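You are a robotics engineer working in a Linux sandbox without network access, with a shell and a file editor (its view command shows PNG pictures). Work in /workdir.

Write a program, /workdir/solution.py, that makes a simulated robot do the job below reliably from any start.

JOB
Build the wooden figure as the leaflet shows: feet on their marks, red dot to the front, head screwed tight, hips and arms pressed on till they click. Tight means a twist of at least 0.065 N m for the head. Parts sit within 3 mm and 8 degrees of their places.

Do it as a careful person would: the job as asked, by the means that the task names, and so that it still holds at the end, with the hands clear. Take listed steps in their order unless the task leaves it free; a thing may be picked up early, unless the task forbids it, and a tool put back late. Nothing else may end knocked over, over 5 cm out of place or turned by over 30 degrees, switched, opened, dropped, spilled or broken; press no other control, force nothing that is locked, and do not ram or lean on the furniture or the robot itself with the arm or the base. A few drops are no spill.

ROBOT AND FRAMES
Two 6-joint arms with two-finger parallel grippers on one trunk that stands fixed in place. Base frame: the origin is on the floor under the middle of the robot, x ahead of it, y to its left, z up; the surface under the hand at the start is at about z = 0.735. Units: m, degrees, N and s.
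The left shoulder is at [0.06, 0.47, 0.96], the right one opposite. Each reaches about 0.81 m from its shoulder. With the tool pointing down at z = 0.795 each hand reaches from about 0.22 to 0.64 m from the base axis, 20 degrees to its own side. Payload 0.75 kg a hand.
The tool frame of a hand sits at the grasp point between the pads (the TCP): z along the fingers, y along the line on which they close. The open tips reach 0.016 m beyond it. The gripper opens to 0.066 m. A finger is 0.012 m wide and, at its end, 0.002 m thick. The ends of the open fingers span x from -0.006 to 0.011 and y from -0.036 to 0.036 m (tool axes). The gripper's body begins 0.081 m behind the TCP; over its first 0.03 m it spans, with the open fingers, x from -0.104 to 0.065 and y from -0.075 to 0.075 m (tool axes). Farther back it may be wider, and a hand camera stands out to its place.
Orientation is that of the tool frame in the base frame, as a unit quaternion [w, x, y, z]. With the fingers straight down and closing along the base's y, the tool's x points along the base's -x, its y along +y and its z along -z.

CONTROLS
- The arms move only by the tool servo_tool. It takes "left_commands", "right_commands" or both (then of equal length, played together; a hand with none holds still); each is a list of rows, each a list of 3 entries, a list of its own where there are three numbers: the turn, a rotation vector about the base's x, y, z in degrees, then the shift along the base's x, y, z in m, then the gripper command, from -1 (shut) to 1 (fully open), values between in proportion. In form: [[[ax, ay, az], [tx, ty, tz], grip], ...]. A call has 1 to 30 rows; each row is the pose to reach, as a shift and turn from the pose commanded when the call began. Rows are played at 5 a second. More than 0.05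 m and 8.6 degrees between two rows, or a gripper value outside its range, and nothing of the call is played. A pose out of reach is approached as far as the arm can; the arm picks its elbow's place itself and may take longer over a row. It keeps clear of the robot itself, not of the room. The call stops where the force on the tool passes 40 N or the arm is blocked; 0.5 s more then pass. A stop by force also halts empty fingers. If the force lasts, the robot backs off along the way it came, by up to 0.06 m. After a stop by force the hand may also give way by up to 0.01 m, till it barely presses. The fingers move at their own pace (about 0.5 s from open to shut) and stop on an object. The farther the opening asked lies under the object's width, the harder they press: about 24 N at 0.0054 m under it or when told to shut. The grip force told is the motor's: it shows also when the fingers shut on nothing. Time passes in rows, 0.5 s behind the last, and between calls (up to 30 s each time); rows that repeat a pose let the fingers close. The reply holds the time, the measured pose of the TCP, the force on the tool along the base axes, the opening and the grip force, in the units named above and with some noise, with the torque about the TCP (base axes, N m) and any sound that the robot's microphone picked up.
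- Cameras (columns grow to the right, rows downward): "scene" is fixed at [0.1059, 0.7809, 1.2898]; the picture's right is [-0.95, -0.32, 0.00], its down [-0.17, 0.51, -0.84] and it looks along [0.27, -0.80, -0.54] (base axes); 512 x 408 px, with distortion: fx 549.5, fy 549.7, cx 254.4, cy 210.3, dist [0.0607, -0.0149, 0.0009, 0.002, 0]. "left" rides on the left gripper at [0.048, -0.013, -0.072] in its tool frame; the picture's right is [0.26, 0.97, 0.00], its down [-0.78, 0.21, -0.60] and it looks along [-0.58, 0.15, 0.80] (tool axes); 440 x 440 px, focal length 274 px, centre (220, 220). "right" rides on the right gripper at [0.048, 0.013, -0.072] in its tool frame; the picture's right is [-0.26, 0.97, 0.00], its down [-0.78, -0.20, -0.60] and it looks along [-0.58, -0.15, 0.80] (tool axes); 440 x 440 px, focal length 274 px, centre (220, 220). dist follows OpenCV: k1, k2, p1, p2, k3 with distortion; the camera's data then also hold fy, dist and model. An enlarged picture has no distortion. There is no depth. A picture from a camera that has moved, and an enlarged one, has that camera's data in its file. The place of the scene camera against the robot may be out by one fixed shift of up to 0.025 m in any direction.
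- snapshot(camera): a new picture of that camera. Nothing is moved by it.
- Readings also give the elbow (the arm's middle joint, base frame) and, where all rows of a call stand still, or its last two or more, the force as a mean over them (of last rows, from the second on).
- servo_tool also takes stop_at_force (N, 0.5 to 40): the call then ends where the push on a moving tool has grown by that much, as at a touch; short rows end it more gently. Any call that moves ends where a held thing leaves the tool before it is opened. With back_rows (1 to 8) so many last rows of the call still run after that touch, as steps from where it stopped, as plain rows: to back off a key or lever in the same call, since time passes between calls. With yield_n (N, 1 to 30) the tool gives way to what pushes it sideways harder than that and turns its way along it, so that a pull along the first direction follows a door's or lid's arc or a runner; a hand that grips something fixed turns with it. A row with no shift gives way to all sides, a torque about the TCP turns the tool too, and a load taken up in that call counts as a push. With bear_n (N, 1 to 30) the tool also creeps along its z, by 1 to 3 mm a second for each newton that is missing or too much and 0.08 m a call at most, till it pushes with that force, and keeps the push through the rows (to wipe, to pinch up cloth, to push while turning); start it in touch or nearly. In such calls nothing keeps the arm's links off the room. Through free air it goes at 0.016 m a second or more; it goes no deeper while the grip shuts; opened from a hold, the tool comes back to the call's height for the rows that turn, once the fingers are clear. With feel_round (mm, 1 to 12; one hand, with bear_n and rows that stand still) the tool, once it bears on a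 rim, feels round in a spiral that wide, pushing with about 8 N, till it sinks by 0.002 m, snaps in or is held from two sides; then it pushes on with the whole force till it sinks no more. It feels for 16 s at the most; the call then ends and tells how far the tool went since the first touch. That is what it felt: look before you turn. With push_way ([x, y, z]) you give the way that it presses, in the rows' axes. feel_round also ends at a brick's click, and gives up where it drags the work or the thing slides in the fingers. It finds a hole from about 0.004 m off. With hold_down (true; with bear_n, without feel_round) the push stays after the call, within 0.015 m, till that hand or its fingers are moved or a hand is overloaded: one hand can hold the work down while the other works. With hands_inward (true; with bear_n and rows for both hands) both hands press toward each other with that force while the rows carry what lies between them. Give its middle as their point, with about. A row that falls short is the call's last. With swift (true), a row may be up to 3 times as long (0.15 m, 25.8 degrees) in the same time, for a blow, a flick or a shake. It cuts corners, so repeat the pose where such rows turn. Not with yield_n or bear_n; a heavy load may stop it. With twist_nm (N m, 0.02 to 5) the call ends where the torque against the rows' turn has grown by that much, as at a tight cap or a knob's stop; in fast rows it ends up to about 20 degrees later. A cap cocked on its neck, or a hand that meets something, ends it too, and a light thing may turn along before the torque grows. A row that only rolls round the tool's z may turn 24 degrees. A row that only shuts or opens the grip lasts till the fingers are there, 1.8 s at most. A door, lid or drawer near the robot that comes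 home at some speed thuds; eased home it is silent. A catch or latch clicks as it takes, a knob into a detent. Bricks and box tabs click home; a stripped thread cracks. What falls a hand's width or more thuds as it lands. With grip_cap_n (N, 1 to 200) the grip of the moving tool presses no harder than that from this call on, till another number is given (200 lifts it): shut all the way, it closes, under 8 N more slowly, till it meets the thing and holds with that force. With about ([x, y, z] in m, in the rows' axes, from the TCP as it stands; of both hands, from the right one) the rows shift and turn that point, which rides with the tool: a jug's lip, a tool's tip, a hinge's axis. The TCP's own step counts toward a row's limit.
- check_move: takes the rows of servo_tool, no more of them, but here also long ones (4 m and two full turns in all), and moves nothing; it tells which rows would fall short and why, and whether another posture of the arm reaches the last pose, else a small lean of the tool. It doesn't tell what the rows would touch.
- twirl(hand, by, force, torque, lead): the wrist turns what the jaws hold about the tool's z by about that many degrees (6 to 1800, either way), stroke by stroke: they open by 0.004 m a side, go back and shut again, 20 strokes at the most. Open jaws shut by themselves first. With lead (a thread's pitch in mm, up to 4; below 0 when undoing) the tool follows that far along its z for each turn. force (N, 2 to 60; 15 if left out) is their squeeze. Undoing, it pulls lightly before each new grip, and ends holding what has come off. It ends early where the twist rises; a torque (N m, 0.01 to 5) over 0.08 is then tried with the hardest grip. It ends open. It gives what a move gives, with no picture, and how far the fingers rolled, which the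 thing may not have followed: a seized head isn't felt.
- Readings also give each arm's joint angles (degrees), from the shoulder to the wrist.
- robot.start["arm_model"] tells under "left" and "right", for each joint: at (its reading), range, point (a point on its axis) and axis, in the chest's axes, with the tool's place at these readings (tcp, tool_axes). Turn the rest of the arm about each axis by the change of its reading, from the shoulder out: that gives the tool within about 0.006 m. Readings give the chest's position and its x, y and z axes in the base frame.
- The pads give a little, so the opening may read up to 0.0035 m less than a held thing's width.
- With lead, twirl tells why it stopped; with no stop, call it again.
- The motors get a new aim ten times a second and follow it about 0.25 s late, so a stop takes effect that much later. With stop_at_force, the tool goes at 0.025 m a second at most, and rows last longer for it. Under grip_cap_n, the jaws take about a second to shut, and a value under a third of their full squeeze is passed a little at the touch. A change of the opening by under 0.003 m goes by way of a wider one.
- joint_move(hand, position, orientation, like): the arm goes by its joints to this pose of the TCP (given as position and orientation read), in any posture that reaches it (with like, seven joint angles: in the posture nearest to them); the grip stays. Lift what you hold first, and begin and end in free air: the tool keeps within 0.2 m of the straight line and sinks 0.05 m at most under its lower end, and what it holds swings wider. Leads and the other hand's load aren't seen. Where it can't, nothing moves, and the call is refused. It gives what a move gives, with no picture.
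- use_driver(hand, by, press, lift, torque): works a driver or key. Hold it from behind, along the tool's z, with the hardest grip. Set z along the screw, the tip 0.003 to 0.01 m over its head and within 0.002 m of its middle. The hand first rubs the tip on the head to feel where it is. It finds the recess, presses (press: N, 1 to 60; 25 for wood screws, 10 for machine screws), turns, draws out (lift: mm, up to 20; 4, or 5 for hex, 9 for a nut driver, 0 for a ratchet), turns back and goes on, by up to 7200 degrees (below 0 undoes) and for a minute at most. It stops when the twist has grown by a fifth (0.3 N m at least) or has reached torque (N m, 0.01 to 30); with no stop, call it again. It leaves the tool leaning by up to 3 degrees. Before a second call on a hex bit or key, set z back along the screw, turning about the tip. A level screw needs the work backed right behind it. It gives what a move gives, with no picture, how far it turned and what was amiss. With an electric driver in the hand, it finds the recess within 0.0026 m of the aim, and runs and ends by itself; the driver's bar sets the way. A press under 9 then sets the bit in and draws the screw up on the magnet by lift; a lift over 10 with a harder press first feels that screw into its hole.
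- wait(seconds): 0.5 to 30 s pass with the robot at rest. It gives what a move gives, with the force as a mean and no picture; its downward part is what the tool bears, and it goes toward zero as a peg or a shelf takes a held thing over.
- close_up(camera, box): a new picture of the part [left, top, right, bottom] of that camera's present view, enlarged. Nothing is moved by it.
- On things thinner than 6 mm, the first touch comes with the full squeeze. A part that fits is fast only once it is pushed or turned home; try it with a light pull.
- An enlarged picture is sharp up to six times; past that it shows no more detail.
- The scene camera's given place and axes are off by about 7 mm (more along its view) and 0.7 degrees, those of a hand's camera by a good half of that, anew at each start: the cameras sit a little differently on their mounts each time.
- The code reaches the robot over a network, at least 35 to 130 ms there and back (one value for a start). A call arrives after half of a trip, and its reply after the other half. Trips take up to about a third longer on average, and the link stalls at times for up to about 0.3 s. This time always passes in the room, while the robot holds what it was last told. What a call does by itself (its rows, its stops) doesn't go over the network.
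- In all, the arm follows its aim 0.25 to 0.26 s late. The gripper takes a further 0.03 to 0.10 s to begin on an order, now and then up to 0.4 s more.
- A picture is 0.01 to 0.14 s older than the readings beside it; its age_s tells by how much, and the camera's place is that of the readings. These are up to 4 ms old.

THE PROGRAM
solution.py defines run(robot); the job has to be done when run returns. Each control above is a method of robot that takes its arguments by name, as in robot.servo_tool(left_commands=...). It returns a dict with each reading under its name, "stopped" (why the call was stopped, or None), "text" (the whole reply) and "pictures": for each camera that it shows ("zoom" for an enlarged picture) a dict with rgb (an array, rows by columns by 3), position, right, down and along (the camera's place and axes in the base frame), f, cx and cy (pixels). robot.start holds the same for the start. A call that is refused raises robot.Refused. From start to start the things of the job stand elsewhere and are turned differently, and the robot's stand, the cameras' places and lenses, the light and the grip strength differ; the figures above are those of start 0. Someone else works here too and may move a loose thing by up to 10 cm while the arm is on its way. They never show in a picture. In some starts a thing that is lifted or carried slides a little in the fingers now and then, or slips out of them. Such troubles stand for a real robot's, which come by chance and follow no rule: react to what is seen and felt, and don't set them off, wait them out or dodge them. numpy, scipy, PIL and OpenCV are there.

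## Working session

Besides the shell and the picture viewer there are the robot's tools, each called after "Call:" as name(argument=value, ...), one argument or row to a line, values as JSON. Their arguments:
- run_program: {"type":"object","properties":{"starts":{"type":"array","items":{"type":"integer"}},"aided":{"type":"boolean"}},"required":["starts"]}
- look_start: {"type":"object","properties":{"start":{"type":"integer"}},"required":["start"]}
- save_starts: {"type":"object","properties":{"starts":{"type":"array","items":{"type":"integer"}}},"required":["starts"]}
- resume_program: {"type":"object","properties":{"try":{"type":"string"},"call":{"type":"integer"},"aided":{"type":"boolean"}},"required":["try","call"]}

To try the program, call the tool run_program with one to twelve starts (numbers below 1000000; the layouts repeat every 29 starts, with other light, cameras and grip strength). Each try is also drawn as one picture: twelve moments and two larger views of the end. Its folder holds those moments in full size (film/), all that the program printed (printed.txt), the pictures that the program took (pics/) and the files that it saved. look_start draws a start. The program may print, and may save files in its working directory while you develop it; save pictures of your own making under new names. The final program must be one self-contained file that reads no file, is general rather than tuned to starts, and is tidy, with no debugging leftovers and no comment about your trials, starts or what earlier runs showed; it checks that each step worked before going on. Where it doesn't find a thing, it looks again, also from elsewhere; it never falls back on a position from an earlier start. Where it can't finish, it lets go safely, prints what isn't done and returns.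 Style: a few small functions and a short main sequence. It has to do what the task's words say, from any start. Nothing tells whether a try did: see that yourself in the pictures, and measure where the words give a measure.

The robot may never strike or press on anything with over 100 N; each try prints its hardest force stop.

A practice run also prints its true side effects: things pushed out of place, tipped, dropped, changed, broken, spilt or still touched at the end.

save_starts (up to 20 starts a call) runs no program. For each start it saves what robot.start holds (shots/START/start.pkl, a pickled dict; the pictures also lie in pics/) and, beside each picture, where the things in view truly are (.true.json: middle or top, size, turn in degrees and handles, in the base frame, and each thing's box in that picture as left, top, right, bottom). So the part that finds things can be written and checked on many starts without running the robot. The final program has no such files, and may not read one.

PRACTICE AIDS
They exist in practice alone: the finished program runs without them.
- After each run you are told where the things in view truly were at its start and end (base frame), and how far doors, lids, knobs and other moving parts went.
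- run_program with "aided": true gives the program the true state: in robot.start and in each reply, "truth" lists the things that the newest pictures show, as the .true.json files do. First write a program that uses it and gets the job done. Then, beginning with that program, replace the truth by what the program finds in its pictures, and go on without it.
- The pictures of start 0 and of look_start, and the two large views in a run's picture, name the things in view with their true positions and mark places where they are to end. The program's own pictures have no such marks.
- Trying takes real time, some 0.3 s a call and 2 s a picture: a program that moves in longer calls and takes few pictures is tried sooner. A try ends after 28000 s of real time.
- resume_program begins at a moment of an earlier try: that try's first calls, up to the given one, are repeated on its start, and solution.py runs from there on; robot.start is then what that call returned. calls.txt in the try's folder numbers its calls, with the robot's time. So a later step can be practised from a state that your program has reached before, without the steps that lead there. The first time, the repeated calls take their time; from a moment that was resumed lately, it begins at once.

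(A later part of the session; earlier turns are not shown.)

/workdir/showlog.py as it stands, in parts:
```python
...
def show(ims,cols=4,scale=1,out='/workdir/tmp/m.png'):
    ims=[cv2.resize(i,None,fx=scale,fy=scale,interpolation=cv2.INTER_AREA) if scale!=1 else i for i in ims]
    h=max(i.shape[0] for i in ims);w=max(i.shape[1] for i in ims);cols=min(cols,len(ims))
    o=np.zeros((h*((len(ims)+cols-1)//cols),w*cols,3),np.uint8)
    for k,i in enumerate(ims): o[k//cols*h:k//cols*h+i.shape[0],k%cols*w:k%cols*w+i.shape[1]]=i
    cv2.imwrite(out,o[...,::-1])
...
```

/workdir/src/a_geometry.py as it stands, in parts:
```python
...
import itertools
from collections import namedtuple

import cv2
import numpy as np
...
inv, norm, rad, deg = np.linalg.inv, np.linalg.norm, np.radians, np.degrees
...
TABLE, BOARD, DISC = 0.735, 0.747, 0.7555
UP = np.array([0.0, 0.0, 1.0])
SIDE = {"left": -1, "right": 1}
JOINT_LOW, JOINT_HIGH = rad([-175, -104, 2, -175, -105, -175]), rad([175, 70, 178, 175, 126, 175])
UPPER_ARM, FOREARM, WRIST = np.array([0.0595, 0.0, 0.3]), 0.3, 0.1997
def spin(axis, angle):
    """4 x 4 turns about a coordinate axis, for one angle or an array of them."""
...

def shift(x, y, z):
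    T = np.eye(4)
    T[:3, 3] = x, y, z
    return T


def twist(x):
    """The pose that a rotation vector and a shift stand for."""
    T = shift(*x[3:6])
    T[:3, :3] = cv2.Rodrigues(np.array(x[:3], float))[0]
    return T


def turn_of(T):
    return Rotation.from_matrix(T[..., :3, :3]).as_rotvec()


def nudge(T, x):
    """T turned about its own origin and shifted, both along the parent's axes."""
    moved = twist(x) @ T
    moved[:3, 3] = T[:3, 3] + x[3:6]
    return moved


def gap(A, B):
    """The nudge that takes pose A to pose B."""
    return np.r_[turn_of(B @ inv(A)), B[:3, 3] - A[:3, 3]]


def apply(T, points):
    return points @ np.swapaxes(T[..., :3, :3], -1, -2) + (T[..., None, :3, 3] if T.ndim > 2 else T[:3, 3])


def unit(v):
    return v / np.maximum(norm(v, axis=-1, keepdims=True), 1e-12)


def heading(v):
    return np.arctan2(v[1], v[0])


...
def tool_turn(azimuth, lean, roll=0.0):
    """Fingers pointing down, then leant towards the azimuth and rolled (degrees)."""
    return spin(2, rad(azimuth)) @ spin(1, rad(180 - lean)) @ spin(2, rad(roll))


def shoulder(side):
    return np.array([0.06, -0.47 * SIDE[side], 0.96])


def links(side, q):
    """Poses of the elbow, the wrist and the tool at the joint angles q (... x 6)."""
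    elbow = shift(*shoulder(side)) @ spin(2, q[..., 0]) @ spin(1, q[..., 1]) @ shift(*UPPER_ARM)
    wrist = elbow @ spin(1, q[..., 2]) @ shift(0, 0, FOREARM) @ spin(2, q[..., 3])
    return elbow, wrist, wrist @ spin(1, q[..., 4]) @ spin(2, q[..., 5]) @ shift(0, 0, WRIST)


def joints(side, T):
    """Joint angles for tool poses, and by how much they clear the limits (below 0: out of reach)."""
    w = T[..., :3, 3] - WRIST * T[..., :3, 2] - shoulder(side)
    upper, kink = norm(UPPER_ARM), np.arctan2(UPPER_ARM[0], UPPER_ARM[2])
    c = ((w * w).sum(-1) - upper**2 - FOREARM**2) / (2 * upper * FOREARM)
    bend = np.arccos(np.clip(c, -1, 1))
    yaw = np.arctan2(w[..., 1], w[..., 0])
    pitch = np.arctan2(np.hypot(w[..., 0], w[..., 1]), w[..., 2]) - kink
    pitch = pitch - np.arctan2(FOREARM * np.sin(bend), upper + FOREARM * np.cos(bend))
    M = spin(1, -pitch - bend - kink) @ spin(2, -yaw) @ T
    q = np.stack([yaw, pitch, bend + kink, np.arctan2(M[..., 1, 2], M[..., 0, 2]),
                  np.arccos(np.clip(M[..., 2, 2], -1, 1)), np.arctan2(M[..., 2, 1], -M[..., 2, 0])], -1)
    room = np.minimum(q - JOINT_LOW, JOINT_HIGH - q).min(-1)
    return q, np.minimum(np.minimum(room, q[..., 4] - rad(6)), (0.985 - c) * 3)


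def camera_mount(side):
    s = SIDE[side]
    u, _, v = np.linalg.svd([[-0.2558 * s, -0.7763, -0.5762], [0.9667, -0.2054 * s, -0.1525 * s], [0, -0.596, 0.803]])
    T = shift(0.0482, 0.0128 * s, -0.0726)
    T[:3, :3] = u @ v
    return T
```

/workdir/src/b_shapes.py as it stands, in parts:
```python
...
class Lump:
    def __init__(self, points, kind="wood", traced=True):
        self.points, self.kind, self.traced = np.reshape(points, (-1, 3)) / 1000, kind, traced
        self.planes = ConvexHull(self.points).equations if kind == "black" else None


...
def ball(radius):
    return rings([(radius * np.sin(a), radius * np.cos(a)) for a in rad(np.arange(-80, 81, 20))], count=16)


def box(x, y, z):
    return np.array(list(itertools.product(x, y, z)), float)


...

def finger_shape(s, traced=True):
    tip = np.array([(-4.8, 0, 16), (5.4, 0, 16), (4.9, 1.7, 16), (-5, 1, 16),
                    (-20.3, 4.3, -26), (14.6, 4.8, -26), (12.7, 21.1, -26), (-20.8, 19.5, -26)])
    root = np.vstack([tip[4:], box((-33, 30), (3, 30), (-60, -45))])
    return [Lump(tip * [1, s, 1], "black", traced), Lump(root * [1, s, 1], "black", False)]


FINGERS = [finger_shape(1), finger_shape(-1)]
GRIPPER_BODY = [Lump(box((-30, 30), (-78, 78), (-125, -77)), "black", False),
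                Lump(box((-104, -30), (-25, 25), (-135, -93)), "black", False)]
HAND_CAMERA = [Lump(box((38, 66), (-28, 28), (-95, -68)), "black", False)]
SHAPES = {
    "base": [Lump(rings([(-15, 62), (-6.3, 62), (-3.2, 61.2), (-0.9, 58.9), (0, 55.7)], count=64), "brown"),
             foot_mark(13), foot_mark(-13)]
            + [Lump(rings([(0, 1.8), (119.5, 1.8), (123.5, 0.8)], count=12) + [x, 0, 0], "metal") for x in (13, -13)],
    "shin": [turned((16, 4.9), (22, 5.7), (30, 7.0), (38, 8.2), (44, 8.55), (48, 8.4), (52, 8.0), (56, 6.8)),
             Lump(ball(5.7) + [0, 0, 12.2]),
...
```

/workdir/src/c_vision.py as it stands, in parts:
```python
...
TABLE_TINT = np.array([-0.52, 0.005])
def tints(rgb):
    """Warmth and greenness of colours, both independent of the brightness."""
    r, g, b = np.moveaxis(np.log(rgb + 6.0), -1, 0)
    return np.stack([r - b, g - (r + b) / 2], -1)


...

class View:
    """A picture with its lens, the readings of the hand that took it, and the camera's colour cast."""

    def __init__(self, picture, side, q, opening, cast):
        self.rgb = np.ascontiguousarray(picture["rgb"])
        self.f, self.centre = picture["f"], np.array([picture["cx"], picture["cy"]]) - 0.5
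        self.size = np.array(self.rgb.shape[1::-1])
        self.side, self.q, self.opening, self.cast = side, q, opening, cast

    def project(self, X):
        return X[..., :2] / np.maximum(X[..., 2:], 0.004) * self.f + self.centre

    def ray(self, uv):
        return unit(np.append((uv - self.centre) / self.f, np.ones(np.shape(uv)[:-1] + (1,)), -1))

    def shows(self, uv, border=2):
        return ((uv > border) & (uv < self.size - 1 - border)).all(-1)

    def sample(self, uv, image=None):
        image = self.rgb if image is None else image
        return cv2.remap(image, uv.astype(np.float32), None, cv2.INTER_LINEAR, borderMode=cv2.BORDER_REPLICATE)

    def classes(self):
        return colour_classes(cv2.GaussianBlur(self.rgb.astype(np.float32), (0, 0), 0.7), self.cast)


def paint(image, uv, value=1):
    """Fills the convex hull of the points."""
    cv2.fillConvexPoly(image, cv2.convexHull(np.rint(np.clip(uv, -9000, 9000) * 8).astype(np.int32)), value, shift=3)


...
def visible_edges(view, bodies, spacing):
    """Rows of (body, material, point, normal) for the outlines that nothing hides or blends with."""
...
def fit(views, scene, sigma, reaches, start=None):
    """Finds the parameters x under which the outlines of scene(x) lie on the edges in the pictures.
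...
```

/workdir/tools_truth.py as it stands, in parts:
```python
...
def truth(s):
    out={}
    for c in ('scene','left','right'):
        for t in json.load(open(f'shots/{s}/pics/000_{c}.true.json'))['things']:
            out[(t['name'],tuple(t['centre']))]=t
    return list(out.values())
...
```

View /workdir/tmp/m.png

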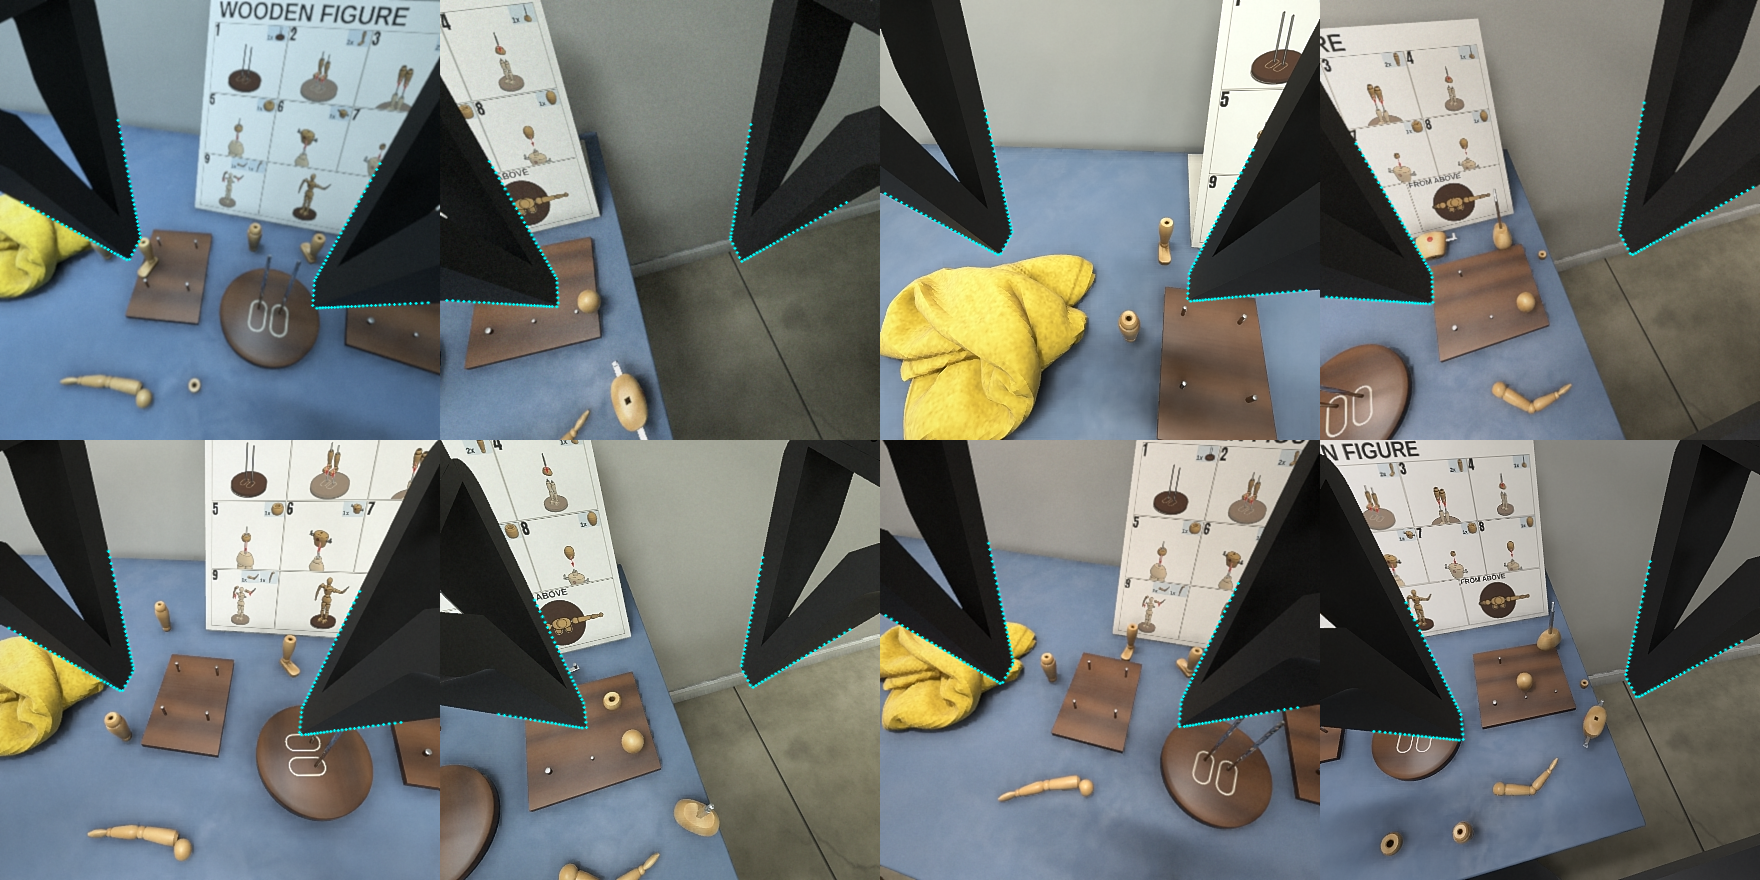

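```bash
cd /workdir; python3 - <<'E'
s=open('src/b_shapes.py').read()
s=s.replace('''    tip = np.array([(-4.8, 0, 16), (5.4, 0, 16), (4.9, 1.7, 16), (-5, 1, 16),
                    (-20.3, 4.3, -26), (14.6, 4.8, -26), (12.7, 21.1, -26), (-20.8, 19.5, -26)])
    root = np.vstack([tip[4:], box((-33, 30), (3, 30), (-60, -45))])''','''    tip = np.array([(-1.3, 0, 16), (8.9, 0, 16), (8.4, 1.7, 16), (-1.5, 1, 16),
                    (-16.8, 4.3, -26), (18.1, 4.8, -26), (16.2, 21.1, -26), (-17.3, 19.5, -26)])
    root = np.vstack([tip[4:], box((-30, 33), (3, 30), (-60, -45))])''')
s=s.replace('''        self.planes = ConvexHull(self.points).equations if kind == "black" else None
''','''
    @cached_property
    def planes(self):
        return ConvexHull(self.points).equations

    @cached_property
    def skin(self):
        """Points about 2.5 mm apart all over the surface."""
        if self.kind == "mark":
            return self.points
        patches = []
        for corners in self.points[ConvexHull(self.points).simplices]:
            n = int(np.ptp(corners, axis=0).max() / 0.002) + 2
            a, b = np.triu_indices(n)
            patches.append(np.c_[a, b - a, n - 1 - b] @ corners / (n - 1))
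        return thinned(np.vstack(patches), 0.0025)


def thinned(points, spacing):
    """One point from each cell of a grid."""
    cells = np.rint(points / spacing).astype(np.int64) @ [1, 1 << 20, 1 << 40]
    return points[np.unique(cells, return_index=True)[1]]


def skin_of(shape):
    return np.vstack([lump.skin for lump in shape])
''')
s=s.replace("FINGERS = [finger_shape(1), finger_shape(-1)]","FINGERS = [finger_shape(1), finger_shape(-1)]").replace("def finger_shape(s, traced=True):","def finger_shape(s):").replace('"black", traced), Lump(root','"black"), Lump(root')
s+='''

def untraced(shape):
    """The same shape as mere background, which hides outlines or blends with them."""
    return [Lump(lump.points * 1000, lump.kind, False) for lump in shape if lump.kind != "mark"]


BACKGROUND = {name: untraced(shape) for name, shape in SHAPES.items()}
'''
open('src/b_shapes.py','w').write(s)
s=open('src/a_geometry.py').read()
s=s.replace("from collections import namedtuple\n","from collections import namedtuple\nfrom functools import cached_property\n")
s=s.replace('''def joints(side, T):
    """Joint angles for tool poses, and by how much they clear the limits (below 0: out of reach)."""''','''def joints(side, T, offsets=0.0):
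    """Joint angles for tool poses, and by how much they clear the limits (below 0: out of reach)."""''')
s=s.replace('''np.arctan2(M[..., 2, 1], -M[..., 2, 0])], -1)
''','''np.arctan2(M[..., 2, 1], -M[..., 2, 0])], -1) - offsets
''').replace("q[..., 4] - rad(6))","q[..., 4] - rad(10))").replace("rad([175, 70, 178, 175, 126, 175])","rad([175, 70, 170, 175, 126, 175])")
s=s.replace('''def shift(x, y, z):
    T = np.eye(4)
    T[:3, 3] = x, y, z
    return T
''','''def shift(x, y, z):
    T = np.eye(4)
    T[:3, 3] = x, y, z
    return T


def placed(T, origins):
    """The turns of the poses T at other origins."""
    T = np.array(np.broadcast_to(T, np.broadcast_shapes(T.shape[:-2], np.shape(origins)[:-1]) + (4, 4)))
    T[..., :3, 3] = origins
    return T


def raised(T, height):
    return placed(T, T[..., :3, 3] + height * UP)
''')
open('src/a_geometry.py','w').write(s)
s=open('src/c_vision.py').read()
old=s[s.index('class View'):s.index('    def project')]
s=s.replace(old,'''def colour_cast(rgb, known):
    """How far the table's blue is off in a picture; the known cast if it shows little of the table."""
    tint = tints(cv2.GaussianBlur(rgb.astype(np.float32), (0, 0), 1.5))
    table = (tint[..., 0] < -0.22) & (rgb.max(-1) > 80)
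    return np.median(tint[table], 0) - TABLE_TINT if table.mean() > 0.08 else known


class View:
    """A picture with its lens, its camera's pose and colour cast, and the grippers as they stood."""

    def __init__(self, picture, camera, cast, grippers):
        self.rgb = np.ascontiguousarray(picture["rgb"])
        self.f, self.centre = picture["f"], np.array([picture["cx"], picture["cy"]]) - 0.5
        self.size = np.array(self.rgb.shape[1::-1])
        self.camera, self.cast, self.grippers = camera, cast, grippers

    def pixels(self, points):
        return self.project(apply(inv(self.camera), points))

    def bodies(self, things, camera=None):
        """The (shape, pose) of the things and then of the grippers, in the camera's frame."""
        seen = inv(self.camera if camera is None else camera)
        return [(shape, seen @ T) for shape, T in things] + self.grippers

''')
open('src/c_vision.py','w').write(s)
E
cat > src/d_hand.py <<'E'


# ---------------------------------------------------------------- the robot

FULL_OPENING = 0.066
BACKLASH = rad([0.22, 0.8, 0.3, 0.15, 0.15, 0.15])
PLAIN_FINGERS = [untraced(finger) for finger in FINGERS]


class Trouble(Exception):
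    """A step has not worked, but another attempt may."""


class Rig:
    """The robot with its two hands, its newest readings and the number of clicks it has heard."""

    def __init__(self, robot):
        self.robot, self.readings, self.clicks = robot, dict(robot.start), 0
        self.hands = [Hand(self, side) for side in SIDE]

    def call(self, control, **arguments):
        try:
            reply = getattr(self.robot, control)(**arguments)
        except self.robot.Refused as refusal:
            raise Trouble(f"{control} was refused: {refusal}")
        self.readings.update(reply)
        self.clicks += "click" in reply["text"].lower()
        return reply


class Hand:
    """One arm. Poses are true ones: the readings corrected by the calibration."""

    def __init__(self, rig, side):
        self.rig, self.side = rig, side
        self.offsets, self.stand, self.mount = np.zeros(6), np.eye(4), camera_mount(side)
        self.cast, self.lag, self.grip = np.array([0.1, 0.0]), np.zeros(6), 1.0
        self.held, self.hold = None, None

    def read(self, name):
        return self.rig.readings[f"{self.side}_{name}"]

    @property
    def other(self):
        return self.rig.hands[self is self.rig.hands[0]]

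    @property
    def opening(self):
        return self.read("grip_width")

    @property
    def q(self):
        T = shift(*self.read("position"))
        T[:3, :3] = Rotation.from_quat(np.roll(self.read("orientation"), -1)).as_matrix()
        return joints(self.side, T)[0]

    @property
    def tool(self):
        return self.tool_at(self.q)

    def tool_at(self, q):
        return self.stand @ links(self.side, q + self.offsets)[2]

    def solve(self, T):
        return joints(self.side, inv(self.stand) @ T, self.offsets)

    def rows(self, aims):
        """Rows of servo_tool that lead from the present joint angles through the aims."""
        start = links(self.side, self.q)[2]
        gaps = [gap(start, T) for T in links(self.side, np.asarray(aims))[2]]
        return [[deg(g[:3]).tolist(), g[3:].tolist(), self.grip] for g in gaps]

    def servo(self, rows, **options):
        return self.rig.call("servo_tool", **{self.side + "_commands": rows}, **options)

    def spaced(self, corners, step, angle):
        """Joint angles along straight joint moves through the corners, in steps of limited size."""
        path = []
        for a, b in itertools.pairwise(corners):
            T = links(self.side, np.linspace(a, b, 7))[2]
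            far = norm(np.diff(T[:, :3, 3], axis=0), axis=1).max() * 6 / step
            wide = max(norm(turn_of(T[1:] @ inv(T[:-1])), axis=1).max() * 6, abs(b - a).max() / 1.5) / rad(angle)
            path += list(np.linspace(a, b, int(max(far, wide)) + 2)[1:])
        return np.array(path)

    def play(self, path, touching=False):
        """Follows joint angles, leading each joint by the play that its friction causes."""
        while len(path):
            part, path = path[:24], path[24:]
            start, lag, aims = self.q, self.lag, [self.q]
            for q, step in zip(part, np.diff(np.vstack([start, part]), axis=0)):
                lag = np.clip(lag + 15 * step, -BACKLASH, BACKLASH)
                aims.append(q + lag - self.lag)
            aims = self.spaced(aims, 0.046, 8)[:29]
            reply = self.servo(self.rows(np.vstack([aims, aims[-1]])))
            self.lag = self.lag + aims[-1] - self.q
            if not touching or reply["stopped"]:
                self.lag = np.clip(self.lag, -BACKLASH, BACKLASH)
            if reply["stopped"]:
                raise Trouble(f"the {self.side} hand was stopped: {reply['stopped']}")

    def line(self, goal, step=0.012, touching=False):
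        """Moves the tool straight to a pose."""
        start = self.tool
        way = gap(start, goal)
        count = int(max(norm(way[3:]) / step, norm(way[:3]) / (8 * step))) + 1
        path, room = self.solve(np.array([nudge(start, way * k / count) for k in range(1, count + 1)]))
        if room.min() < -rad(4) or abs(np.diff(np.vstack([self.q, path]), axis=0)).max() > 1:
            raise Trouble(f"the {self.side} hand cannot reach that far")
        self.play(path, touching)

    def settle(self, goal, within=0.001, attempts=4):
        """Repeats small corrections till the tool rests near the pose; gives the distance that is left."""
        for attempt in range(attempts + 1):
            miss = gap(self.tool, goal)
            miss = np.hypot(norm(miss[3:]), 0.05 * norm(miss[:3]))
            if miss < within or attempt == attempts:
                return miss
            self.line(goal)

    def open_to(self, width, **options):
        self.grip = float(np.clip(2 * width / FULL_OPENING - 1, -1, 1))
        self.servo([[[0, 0, 0], [0, 0, 0], self.grip]] * 4, **options)

    def gripper(self, T, fingers=PLAIN_FINGERS):
        """The (shape, pose) of the fingers of this hand with its tool at T."""
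        return [(shape, T @ shift(0, s * self.opening / 2, 0)) for shape, s in zip(fingers, (1, -1))]

    def look(self, point=None, radius=0.0):
        """A picture of the whole view, or one enlarged to the ball of that radius about a point."""
        if point is None:
            reply = self.rig.call("snapshot", camera=self.side)
        else:
            X = apply(inv(self.tool @ self.mount), point)
            half = float(np.clip(274 * radius / max(X[2], 0.01), 37, 220))
            u, v = np.clip(220 + 274 * X[:2] / max(X[2], 0.01), half, 440 - half).tolist()
            reply = self.rig.call("close_up", camera=self.side, box=[u - half, v - half, u + half, v + half])
        picture = next(iter(reply["pictures"].values()))
        camera = self.tool @ self.mount
        if point is None:
            self.cast = colour_cast(picture["rgb"], self.cast)
        far = inv(camera) @ self.other.tool
        grippers = self.gripper(inv(self.mount)) + self.other.gripper(far) + [(GRIPPER_BODY + HAND_CAMERA, far)]
        return View(picture, camera, self.cast, grippers)

    def aimed(self, point, turns, distance, dip=0.0):
        """Tool poses with the given turns whose camera sees the point so many degrees off the fingertips."""
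        sight = np.stack([0 * dip, -np.sin(rad(dip)), np.cos(rad(dip))], -1) * np.asarray(distance)[..., None]
        return placed(turns, point - (turns[..., :3, :3] @ apply(self.mount, sight)[..., None])[..., 0])
E
cat > src/e_world.py <<'E'


# ---------------------------------------------------------------- the table top, and moving clear of it

def gripper_balls():
    """Balls (x, y, z, radius, side of the finger that carries it) which fill a shut gripper, in m."""
    balls = []
    for z, s in itertools.product((14.5, 11, 6, 0, -8, -18, -30, -45, -60), (1, -1)):
        t = (16 - z) / 42
        r = max(1.5, 1.2 + 7.3 * t)
        balls += [(x, s * (0.7 + 11.7 * t), z, r, s) for x in np.linspace(0.8 * r - 1.3 - 15.5 * t, 8.9 + 9.2 * t - 0.8 * r, 3)]
    balls += [(x, y, -93, 23, 0) for x in (-16, 16) for y in np.linspace(-62, 62, 5)]
    balls += [(x, 0, -118, 35, 0) for x in (-82, -50)] + [(52, y, -82, 23, 0) for y in (-13, 13)]
    balls += [(0, 0, z, 46, 0) for z in (-130, -165, -200)]
    return np.array(balls) * [0.001, 0.001, 0.001, 0.001, 1]


BALLS = gripper_balls()
BALL_SKIN = unit(ball(1)[::3])


def arm_balls(hand, q, opening):
    """Centres and radii of balls that fill the gripper and the forearm at the joint angles q (n x 6)."""
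    elbow, wrist, tool = (hand.stand @ T for T in links(hand.side, q + hand.offsets))
    centres = apply(tool, BALLS[:, :3] + np.outer(BALLS[:, 4], [0, opening / 2, 0]))
    forearm = np.linspace(wrist[:, :3, 3], elbow[:, :3, 3], 6, axis=1)[:, 1:]
    return np.concatenate([centres, forearm], 1), np.r_[BALLS[:, 3], [0.045] * 5]


class Thing:
    def __init__(self, name, pose):
        self.name, self.pose, self.shape = name, pose, SHAPES[name]

    @property
    def skin(self):
        return apply(self.pose, skin_of(self.shape))

    @property
    def middle(self):
        points = self.skin
        return (points.min(0) + points.max(0)) / 2


class Room:
    """What a hand has to keep clear of: points of things, the table and the robot's own stand."""

    def __init__(self, points):
        self.tree = cKDTree(np.vstack(points + [[0, 0, 0]]))

    def distance(self, points, limit=0.08):
        near = np.minimum(self.tree.query(points, distance_upper_bound=limit)[0], limit)
        stand = np.hypot(np.maximum(points[..., 0] - 0.175, 0), np.maximum(points[..., 2] - 0.845, 0))
        column = np.hypot(norm(abs(points[..., :2]) - [0.06, 0.47], axis=-1), np.maximum(points[..., 2] - 0.97, 0))
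        return np.min([near, points[..., 2] - TABLE, stand, column - 0.06], 0)

    def clearance(self, hand, q, opening, load=None):
        """The least gap at each of the joint angles q; load holds points that ride on the tool."""
        centres, radii = arm_balls(hand, q, opening)
        small = radii < 0.012
        gaps = [(self.distance(centres[:, pick], limit) - radii[pick]).min(1) for pick, limit in ((small, 0.04), (~small, 0.075))]
        if load is not None:
            gaps.append(self.distance(apply(hand.tool_at(q), load), 0.03).min(1))
        return np.min(gaps, 0)


def arm_skin(hand, q, opening, margin=0.012):
    centres, radii = arm_balls(hand, np.reshape(q, (-1, 6)), opening)
    return thinned((centres[:, :, None] + (radii[:, None, None] + margin) * BALL_SKIN).reshape(-1, 3), 0.008)


class World:
    """The base, the parts that are built onto it, the loose parts, and points of everything else."""

    def __init__(self):
        self.base, self.built, self.loose = None, [], []
        x, y = (a.ravel() for a in np.mgrid[0.2:0.8:0.012, -0.4:0.6:0.012])
        self.fixed = np.c_[x, y, np.clip(0.88 + 1.6 * (x - 0.5), 0.88, 1.02)]

    @property
    def figure(self):
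        return [self.base] + self.built if self.base else []

    def move_figure(self, pose):
        change = pose @ inv(self.base.pose)
        for thing in self.figure:
            thing.pose = change @ thing.pose

    def room(self, without=(), hand=None):
        """The obstacles but for some things; with a hand, its other hand is one of them."""
        points = [self.fixed] + [thing.skin for thing in self.figure + self.loose if thing not in without]
        return Room(points + ([arm_skin(hand.other, hand.other.q, hand.other.opening)] if hand else []))

    def background(self, without=()):
        return [(BACKGROUND[thing.name], thing.pose) for thing in self.figure + self.loose if thing not in without]


def load_of(thing, hold):
    """Sparse points of a thing in the frame of the tool that holds it."""
    return thinned(apply(hold, skin_of(thing.shape)), 0.007)


def home(hand):
    return placed(tool_turn(25 * SIDE[hand.side], 10), [0.3, -0.38 * SIDE[hand.side], 1.08])


def detours(hand, T):
    """Joint angles of the pose T itself and of poses above it, behind it and nearer to the shoulder."""
    inward = unit((shoulder(hand.side) - T[:3, 3]) * [1, 1, 0])
    ways = [height * UP - back * T[:3, 2] + near * inward for height, back, near in [
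        (0, 0, 0), (0.05, 0, 0), (0.02, 0.05, 0), (0.11, 0, 0), (0.08, 0.04, 0.04), (0.18, 0, 0.03), (0.24, 0, 0.08)]]
    q, room = hand.solve(placed(T, T[:3, 3] + np.array(ways)))
    return [q[0]] + list(q[1:][room[1:] > 0])


def route(hand, room, start, goal, margin=0.02):
    """The shortest of a few joint paths that keeps the margin, save near its ends, or None."""
    load = load_of(hand.held, hand.hold) if hand.held else None
    first, last = (detours(hand, hand.tool_at(q)) for q in (start, goal))
    rest = hand.solve(home(hand))[0]
    choices = [[start, a, *middle, b, goal] for a in first for b in last for middle in ([], [rest], [(a + b + rest) / 3])]
    choices.sort(key=lambda c: (abs(np.diff(c, axis=0)) * [3, 3, 2, 1, 1, 0.7]).max(1).sum())
    ends = np.array([start, goal])
    at_ends, places = room.clearance(hand, ends, hand.opening, load), hand.tool_at(ends)[:, :3, 3]
    checked = {}

    def clear(a, b):
        key = a.tobytes() + b.tobytes()
        if key not in checked:
            q = hand.spaced([a, b], 0.014, 5)
            away = norm(hand.tool_at(q)[:, None, :3, 3] - places, axis=2)
            needed = np.minimum(margin, (np.minimum(at_ends, 0.012) - 0.002 + 0.2 * away).min(1))
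            checked[key] = (room.clearance(hand, q, hand.opening, load) > needed).all()
        return checked[key]

    for corners in choices:
        corners = [corners[0]] + [b for a, b in itertools.pairwise(corners) if abs(a - b).max() > 1e-3]
        if all(clear(a, b) for a, b in itertools.pairwise(corners)):
            return hand.spaced(corners + [goal], 0.028, 6)


def travel(world, hand, goal, within=0.004):
    """Takes a hand to a pose along a free path; the other hand makes way where it has to."""
    q, reach = hand.solve(goal)
    if reach < -rad(3):
        raise Trouble(f"a place is out of the {hand.side} hand's reach")
    path = route(hand, world.room([hand.held], hand), hand.q, q)
    if path is None and norm(gap(hand.other.tool, home(hand.other))[3:]) > 0.05:
        travel_home(world, hand.other)
        path = route(hand, world.room([hand.held], hand), hand.q, q)
    if path is None:
        path = route(hand, world.room([hand.held], hand), hand.q, q, 0.008)
    if path is None:
        raise Trouble(f"there is no free path for the {hand.side} hand")
    hand.play(path)
    if hand.settle(goal, within) > 0.012:
        raise Trouble(f"the {hand.side} hand did not get to its place")


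def travel_home(world, hand):
    for margin in (0.02, 0.008, 0.0):
        path = route(hand, world.room([hand.held], hand), hand.q, hand.solve(home(hand))[0], margin)
        if path is not None:
            return hand.play(path)
    raise Trouble(f"the {hand.side} hand has no free way back")
E
cat > src/f_calibrate.py <<'E'


# ---------------------------------------------------------------- finding the base and calibrating the arms on it

def plan_view(view, image, centre, half, cell, height):
    """An image as seen from above on a level plane, with the cells' places; unseen cells are NaN."""
    steps = np.arange(-half, half + cell / 2, cell)
    places = np.stack(np.broadcast_arrays(centre[0] + steps[:, None], centre[1] + steps, height), -1)
    uv = view.pixels(places.reshape(-1, 3)).reshape(len(steps), -1, 2)
    return np.where(view.shows(uv), view.sample(uv, image.astype(np.float32)), np.nan), places


def gripper_mask(view):
    mask = np.zeros(view.size[::-1], np.uint8)
    for shape, T in view.grippers:
        for lump in shape:
            X = apply(T, lump.points)
            if X[:, 2].max() > 0.01 and (X[:, 2].min() > 0 or norm(X, axis=1).min() < 0.08):
                paint(mask, view.project(X))
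    return cv2.dilate(mask, np.ones((5, 5), np.uint8)) > 0


def disc_candidates(view):
    """Places on the table where the picture shows something like a brown disc, best first."""
    brown, places = plan_view(view, np.where(gripper_mask(view), np.nan, view.classes()["brown"]), (0.42, 0.05), 0.36, 0.004, DISC - 0.006)
    r = np.hypot(*np.mgrid[-21:22, -21:22]) * 4
    inside, around = r < 54, (r > 70) & (r < 82)
    score = cv2.filter2D(np.nan_to_num(brown, nan=0.4), -1, inside / inside.sum() - 0.7 * around / around.sum())
    peaks = (score == cv2.dilate(score, np.ones((21, 21), np.uint8))) & (score > 0.35)
    return places[peaks][np.argsort(-score[peaks])[:4]] + 0.006 * UP


def marks_pose(view, centre):
    """The level pose of the base near the centre that best explains the white marks, up to a half turn."""
    pale = view.rgb.min(2).astype(np.float32)
    lines = cv2.morphologyEx(np.log(pale + 10), cv2.MORPH_TOPHAT, np.ones((9, 9), np.uint8))
    lines = np.minimum(lines, 0.6) * cv2.blur(view.classes()["brown"].astype(np.float32), (13, 13))
    lines, places = plan_view(view, cv2.GaussianBlur(lines, (0, 0), 1.5), centre, 0.065, 0.001, DISC)
    marks = skin_of(SHAPES["base"][1:3]).reshape(2, -1, 3) - [0, 0.0091, 0]
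    found = []
    for yaw in rad(np.arange(0, 180, 6)):
        pattern = np.zeros((71, 71), np.float32)
        cv2.polylines(pattern, np.rint(apply(spin(2, yaw), marks)[..., 1::-1] * 1000 + 35).astype(np.int32), True, 1)
        pattern = cv2.GaussianBlur(pattern, (0, 0), 1.0) - cv2.GaussianBlur(pattern, (0, 0), 4.0)
        score = cv2.filter2D(np.nan_to_num(lines), -1, pattern)[20:-20, 20:-20]
        found.append((score.max(), placed(spin(2, yaw), places[20:-20, 20:-20].reshape(-1, 3)[score.argmax()])))
    return max(found, key=lambda f: f[0])[1]


def sight_base(view, centre):
    """The base's pose as one picture shows it, with the information of that fit; None if it is not there."""
    marks, best = marks_pose(view, centre), (0.0, None)
    for turn in (0, np.pi):
        guess = marks @ spin(2, turn) @ shift(0, -0.0091, 0)
        for shape, reaches in ((SHAPES["base"][:3], [0.005, 0.004, 0.003, 0.002]), (SHAPES["base"], [0.004, 0.003, 0.001, 0.0005])):
            result = fit([view], lambda x: [view.bodies([(shape, nudge(guess, x))])], [0.08] * 3 + [0.01] * 3, reaches)
            guess = nudge(guess, result.x)
        good, total = result.support[0][0]
        if total > 80 and good / total > max(best[0], 0.5):
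            best = good / total, (guess, result.information)
    return best[1]


def find_base(hand, expected=None):
    """Searches the hand's present view for the base; gives its pose and the information of the fit."""
    centres = [] if expected is None else [expected]
    for search in range(2):
        for centre in centres:
            sighting = sight_base(hand.look(centre + 0.035 * UP, 0.105), centre)
            if sighting:
                return sighting
        centres = [] if search else disc_candidates(hand.look())


def calibrate_camera(hand):
    """Finds how the camera sits on the gripper from the outline of the open fingers."""
    view = hand.look()
    nominal = camera_mount(hand.side)
    result = fit([view], lambda x: [hand.gripper(inv(nudge(nominal, x)), FINGERS)], [0.008] * 3 + [0.005] * 3,
                 [0.01, 0.008, 0.006, 0.004, 0.003, 0.002, 0.001, 0.0005])
    hand.mount = nudge(nominal, result.x)
    return hand.mount, np.linalg.cholesky(result.information).T


Sighting = namedtuple("Sighting", "hand q seen weights epoch")
ERROR_SPREAD = np.r_[rad([1.5, 1.2, 1.0, 3.5, 3.0, 3.5]), [0.002] * 2, 0.0001, [0.002] * 3]


def fit_arms(hands, mounts, sightings):
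    """Adjusts joint offsets, stands and camera mounts to the sightings; gives base poses and misfits."""
    epochs = sorted({s.epoch for s in sightings})
    last = {s.epoch: s.hand.tool_at(s.q) @ s.hand.mount @ s.seen for s in sightings}
    flat = {e: shift(*T[:2, 3], DISC) @ spin(2, heading(T[:, 0])) for e, T in last.items()}

    def adopt(x):
        for hand, (mount, _), errors in zip(hands, mounts, x[:36].reshape(2, 18)):
            known = errors[:12] * ERROR_SPREAD
            hand.offsets, hand.mount = known[:6], nudge(mount, errors[12:] * 0.003)
            hand.stand = nudge(shift(*shoulder(hand.side)), known[6:]) @ shift(*-shoulder(hand.side))
        return {e: nudge(flat[e], np.array([0, 0, *p, 0]) * 0.01) for e, p in zip(epochs, x[36:].reshape(-1, 3))}

    def misfits(bases):
        return np.array([s.weights @ gap(bases[s.epoch], s.hand.tool_at(s.q) @ s.hand.mount @ s.seen) for s in sightings])

    def residuals(x):
        errors = x[:36].reshape(2, 18)
        cameras = [0.7 * weights @ e[12:] * 0.003 for (_, weights), e in zip(mounts, errors)]
        return np.r_[misfits(adopt(x)).ravel(), errors[:, :12].ravel(), np.ravel(cameras)]

    bases = adopt(least_squares(residuals, np.zeros(36 + 3 * len(epochs)), loss="soft_l1", f_scale=2, max_nfev=12).x)
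    return bases[epochs[-1]], norm(misfits(bases), axis=1)


def sighting_of(hand, found, epoch):
    pose, information = found
    spread = 2 * inv(information) + np.diag(np.r_[rad([0.2] * 3), [0.0006] * 3] ** 2)
    return Sighting(hand, hand.q, inv(hand.tool @ hand.mount) @ pose, np.linalg.cholesky(inv(spread)).T, epoch)


def grid(*axes):
    return np.array(list(itertools.product(*axes)), float).T


def varied_views(world, hand, point, count):
    """Poses that see a point with the arm in postures as different as may be, in a handy order."""
    azimuth, lean, roll, distance, dip = grid(heading(point - shoulder(hand.side)) * 180 / np.pi + np.array([-45, 0, 45]),
                                              (-25, -5, 15, 32), (-65, 0, 65), (0.25, 0.32), (6, 18))
    poses = hand.aimed(point, tool_turn(azimuth, lean, roll), distance, dip)
    q, reach = hand.solve(poses)
    good = (reach > rad(10)) & (world.room([], hand).clearance(hand, q, FULL_OPENING) > 0.025)
    poses, q, chosen = poses[good], q[good] * [2, 2, 2, 1, 1.5, 0.7], []
    while len(chosen) < min(count, len(q)):
        others = q[chosen] if chosen else q.mean(0)[None]
        chosen.append(norm(q[:, None] - others, axis=2).min(1).argmax())
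    return poses[sorted(chosen, key=lambda k: q[k, 5])]


def search_base(world, hands):
    """Looks over the table from one place after another till the base is seen."""
    for x, y, hand in [(x, y, hand) for x, y in ((0.4, 0.05), (0.3, 0.0), (0.5, 0.1), (0.4, 0.2), (0.4, -0.1)) for hand in hands]:
        pose = hand.aimed(np.array([x, y, TABLE]), tool_turn(35 * SIDE[hand.side], 5), 0.37, 10.0)
        if hand.solve(pose)[1] > 0:
            travel(world, hand, pose, 0.02)
            found = find_base(hand)
            if found:
                return hand, found
            travel_home(world, hand)
    raise Trouble("the base is nowhere to be seen")


def calibrate(world, hands):
    """Learns each arm's errors by looking at the base from many sides."""
    mounts = [calibrate_camera(hand) for hand in hands]
    first, found = search_base(world, hands)
    sightings = [sighting_of(first, found, 0)]
    base, _ = fit_arms(hands, mounts, sightings)
    for hand in (first, first.other):
        travel_home(world, hand.other)
        for pose in varied_views(world, hand, base[:3, 3] + 0.02 * UP, 7):
            travel(world, hand, pose, 0.02)
            found = find_base(hand, base[:3, 3])
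            if found:
                sightings.append(sighting_of(hand, found, sightings[-1].epoch))
                base, misfits = fit_arms(hands, mounts, sightings)
                if misfits.max() > 9:
                    sightings[-1] = sightings[-1]._replace(epoch=sightings[-1].epoch + 1)
                    base, misfits = fit_arms(hands, mounts, sightings)
    if min(sum(s.hand is hand for s in sightings) for hand in hands) < 4:
        raise Trouble("the base was seen too seldom to calibrate the arms")
    world.base = Thing("base", base)
E
cat > build.py <<'E'
import glob,sys
src=''.join(open(f).read() for f in sorted(glob.glob('/workdir/src/*.py')))
if len(sys.argv)>1: src+='\n\n'+open('/workdir/dev/common.py').read()+'\n\n'+open(f'/workdir/dev/{sys.argv[1]}.py').read()
open('/workdir/solution.py','w').write(src);compile(src,'solution.py','exec');print(len(src.splitlines()),'lines')
E
mkdir -p dev; cat > dev/common.py <<'E'
# ======== DEV ========
import pickle,time,traceback,os,sys
np.set_printoptions(precision=2,suppress=True,linewidth=200)
MM=np.array([57.2958]*3+[1000]*3)
class D: n=0;calls=0;rig=None;truth={};log=None;tag='';views=[];save_fits=True
def dbg(*a):
    if D.log is None: D.log=open('log.txt','a',buffering=1)
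    print(f"[{D.calls} {D.rig.readings.get('time_s',0) if D.rig else 0:.0f}s cpu{time.process_time():.0f}]",*a,file=D.log)
_call=Rig.call
def call(self,control,**k):
    D.rig=self;r=_call(self,control,**k);D.calls+=1
    for t in r.get('truth') or []: D.truth[(t['name'],)+((tuple(np.round(t['centre'],2)),) if t['name'] in('thigh','shin with foot') else ())]=t
    extra=[l for l in r['text'].split('\n') if l and not l.startswith(('time_s','left_','right_','chest ','left joints allow','right joints allow','truth')) ]
    if control in('snapshot','close_up'): extra=[l for l in extra if 'click' in l or 'sound' in l or 'thud' in l]
    if extra or r['stopped']: dbg('   ',control,{a:b for a,b in k.items() if 'commands' not in a},r['stopped'],' | '.join(extra)[:600])
    return r
Rig.call=call
def overlay(view,bodies):
    im=view.rgb.copy()
    for r in visible_edges(view,bodies,6):
        u=view.project(apply(bodies[int(r[0])][1],r[2:5]));cv2.circle(im,tuple(np.rint(u*8).astype(int)),7,[(0,255,0),(255,0,255),(255,0,0),(0,255,255),(255,0,0)][int(r[1])],-1,cv2.LINE_AA,3)
    return im[::-1,::-1].copy()
def shot(name,ims):
    os.makedirs('dbg',exist_ok=True);D.n+=1
    cv2.imwrite(f'dbg/{D.calls:04d}_{D.n:03d}_{name}.jpg',np.hstack(ims)[...,::-1],[1,88])
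def checkpoint(name,rig,world,**extra):
    robot,readings=rig.robot,rig.readings;rig.robot=None;rig.readings={k:v for k,v in readings.items() if k not in('pictures','arm_model')}
    st=dict(hands=[{k:v for k,v in h.__dict__.items() if k not in('rig','held')} for h in rig.hands],held=[None if h.held is None else (world.figure+world.loose).index(h.held) for h in rig.hands],
            things=[{k:v for k,v in t.__dict__.items() if k!='shape'} for t in world.figure+world.loose],nbuilt=len(world.built),world={k:v for k,v in world.__dict__.items() if k not in('base','built','loose')},readings=rig.readings,calls=D.calls,extra=extra)
    rig.robot,rig.readings=robot,readings
    pickle.dump(st,open(f'ck_{D.calls:04d}.pkl','wb'));dbg('CHECKPOINT',name,D.calls)
def restore(robot,path):
    st=pickle.load(open(path,'rb'));rig=Rig(robot);world=World();rig.readings={**st['readings'],**rig.readings};D.calls=st['calls'];D.rig=rig
    things=[]
    for d in st['things']: t=Thing(d['name'],d['pose']);t.__dict__.update(d);things.append(t)
    world.__dict__.update(st['world']);world.base,world.built,world.loose=things[0],things[1:1+st['nbuilt']],things[1+st['nbuilt']:]
    for h,d,k in zip(rig.hands,st['hands'],st['held']): h.__dict__.update(d);h.held=None if k is None else things[k]
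    return rig,world,st['extra']
E
cat > dev/cal.py <<'E'
_fa=fit_arms
def fit_arms(hands,mounts,s):
    b,m=_fa(hands,mounts,s);dbg('fit_arms',s[-1].hand.side,'epoch',s[-1].epoch,b[:2,3]*1000,deg(heading(b[:,1])).round(1),'misfit',m.round(1));return b,m
_sb=sight_base
def sight_base(view,c):
    r=_sb(view,c);shot('base',[overlay(view,view.bodies([(SHAPES['base'],r[0])] if r else []))]);return r
MOVES=[]
_play=Hand.play
def play(self,path,touching=False):
    q0,l0=self.q,self.lag.copy();_play(self,path,touching);MOVES.append((self.side,q0,l0,np.array(path),self.q))
Hand.play=play
def run(robot):
    rig=Rig(robot);world=World();D.rig=rig
    try:
        calibrate(world,rig.hands)
        for h in rig.hands: dbg(h.side,'off',deg(h.offsets),'stand',gap(shift(*shoulder(h.side)),h.stand@shift(*shoulder(h.side)))*MM,'cam',gap(camera_mount(h.side),h.mount)*MM,h.cast)
        dbg('base',world.base.pose[:3,3]*1000,deg(heading(world.base.pose[:,1])),D.truth.get(('figure base',)))
        checkpoint('cal',rig,world)
        V=[]
        for hand in rig.hands[::-1]:
            s=SIDE[hand.side];travel_home(world,hand.other)
            for x,y,az,lean in ((.28,.05-.26*s,0,-25),(.48,.05-.22*s,15,-15),(.52,.05-.02*s,30,-5),(.28,.05-.05*s,60,-15),(.3,.05-.25*s,95,0),(.45,.05-.2*s,75,15),(.42,.05-.1*s,20,15)):
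                T=hand.aimed(np.array([x,y,TABLE]),tool_turn(az*s,lean),.33,10.)
                q,r=hand.solve(T)
                if r<0 or world.room([],hand).clearance(hand,q[None],.066)[0]<.015: dbg('skip',hand.side,x,y);continue
                travel(world,hand,T,.02);v=hand.look();V.append((hand.side,{k:x for k,x in v.__dict__.items() if k!='grippers'},[T for _,T in v.grippers]))
        pickle.dump((V,list(D.truth.values())),open('survey.pkl','wb'))
        hand=rig.hands[0];T=placed(tool_turn(-45,30),[.38,.15,.95]);travel(world,hand,T)
        rng=np.random.default_rng(0)
        for k in range(14):
            G=nudge(T,np.r_[0,0,0,rng.normal(0,.003,3)]);e=[]
            for j in range(3): hand.line(G);e.append(norm(gap(hand.tool,G)[3:])*1000)
            dbg('small',np.array(e))
        for k in range(3):
            hand.settle(raised(T,.05),.0005);e=[]
            for j in range(5): G=raised(T,.04-.01*j);hand.line(G,.004);e.append(gap(hand.tool,G)[3:]*1000)
            dbg('down',np.ravel(e))
    except Exception: dbg(traceback.format_exc());print('EXC')
    pickle.dump(MOVES,open('moves.pkl','wb'))
E
python3 build.py cal && cat > tmp/t1.py <<'E'
exec(open('/workdir/solution.py').read())
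import sys;sys.path.insert(0,'/workdir');from showlog import show
os.chdir('/workdir/tmp');ims=[]
for run in ('006_start0','006_start5','006_start8'):
  L=pickle.load(open(f'../runs/{run}/log.pkl','rb'))
  for l in L[::2]:
    t=[t for t in l['truth'] if t['name']=='figure base'][0]
    v=View(l['pic'],l['T'][l['h']]@camera_mount(l['h']),colour_cast(l['pic']['rgb'],np.array([.1,0])),[])
    t0=time.time();c=disc_candidates(v);r=_sb(v,np.r_[t['centre'][:2],DISC]);print(run,l['h'],(c[:,:2]-t['centre'][:2]).round(3).tolist(),None if r is None else ((r[0][:3,3]-t['centre'])*1000,deg(heading(r[0][:,1])).round(),t['yaw']),round(time.time()-t0,2))
    ims.append(overlay(v,v.bodies([(SHAPES['base'],r[0])] if r else [])))
show(ims,6,.65)
E
python3 tmp/t1.py
```

```text
1028 lines
006_start0 left [[0.062, -0.137]] (array([-11.14,   1.21, -49.95]), np.float64(-169.0), -83.0) 0.17
006_start0 left [[0.026, 0.007], [0.118, -0.117]] (array([ 21.43,  22.56, -46.53]), np.float64(-166.0), -83.0) 0.14
006_start0 left [[0.014, -0.013], [0.102, -0.141]] (array([ 19.14,  -8.95, -52.35]), np.float64(-160.0), -83.0) 0.14
006_start0 left [[0.07, 0.151], [-0.01, 0.019]] (array([-16.04,  15.2 , -55.47]), np.float64(-168.0), -83.0) 0.13
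006_start0 right [[-0.01, 0.007], [0.07, 0.151]] (array([ -5.22,   1.04, -50.72]), np.float64(-172.0), -83.0) 0.15
006_start0 right [[0.002, 0.011], [0.106, 0.155]] (array([  1.04,  -1.5 , -50.4 ]), np.float64(-173.0), -83.0) 0.15
006_start5 left [[0.048, -0.159]] (array([-26.45, -11.7 , -47.23]), np.float64(-174.0), -87.0) 0.14
006_start5 left [[0.008, 0.017], [0.096, -0.111]] (array([ 11.19,  25.44, -50.42]), np.float64(-170.0), -87.0) 0.15
006_start5 left [[0.024, -0.027], [0.16, -0.151], [0.18, -0.247], [0.096, -0.267]] (array([ 19.15,   8.8 , -39.06]), np.float64(-170.0), -87.0) 0.15
006_start5 left [[0.032, 0.117], [-0.028, -0.003]] (array([-32.39,  -2.16, -57.37]), np.float64(-173.0), -87.0) 0.14
006_start5 right [[-0.016, 0.009], [0.056, 0.149]] (array([-15.69,   1.52, -48.36]), np.float64(-173.0), -87.0) 0.16
006_start5 right [[0.132, 0.193], [0.008, 0.021]] (array([ -2.9 ,  -3.32, -40.25]), np.float64(-175.0), -87.0) 0.15
006_start8 left [[0.043, -0.136]] (array([ -1.15,  15.55, -40.81]), np.float64(-176.0), -84.0) 0.13
006_start8 left [[0.065, -0.195], [0.021, -0.011]] (array([ 10.09,  12.42, -40.95]), np.float64(-178.0), -87.0) 0.14
006_start8 left [[-0.003, -0.187], [-0.019, -0.011]] (array([-15.68,   2.68, -49.85]), np.float64(178.0), -87.0) 0.14
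006_start8 left [[0.033, 0.025], [0.101, 0.173]] (array([ 14.46,  15.71, -39.33]), np.float64(-173.0), -87.0) 0.13
006_start8 right [[-0.011, -0.003], [0.033, 0.129]] (array([  0.56,   0.57, -55.51]), np.float64(-176.0), -87.0) 0.14
006_start8 right [[-0.011, -0.011], [0.021, 0.121]] (array([ -2.29,  -0.39, -58.63]), np.float64(-176.0), -87.0) 0.14
```

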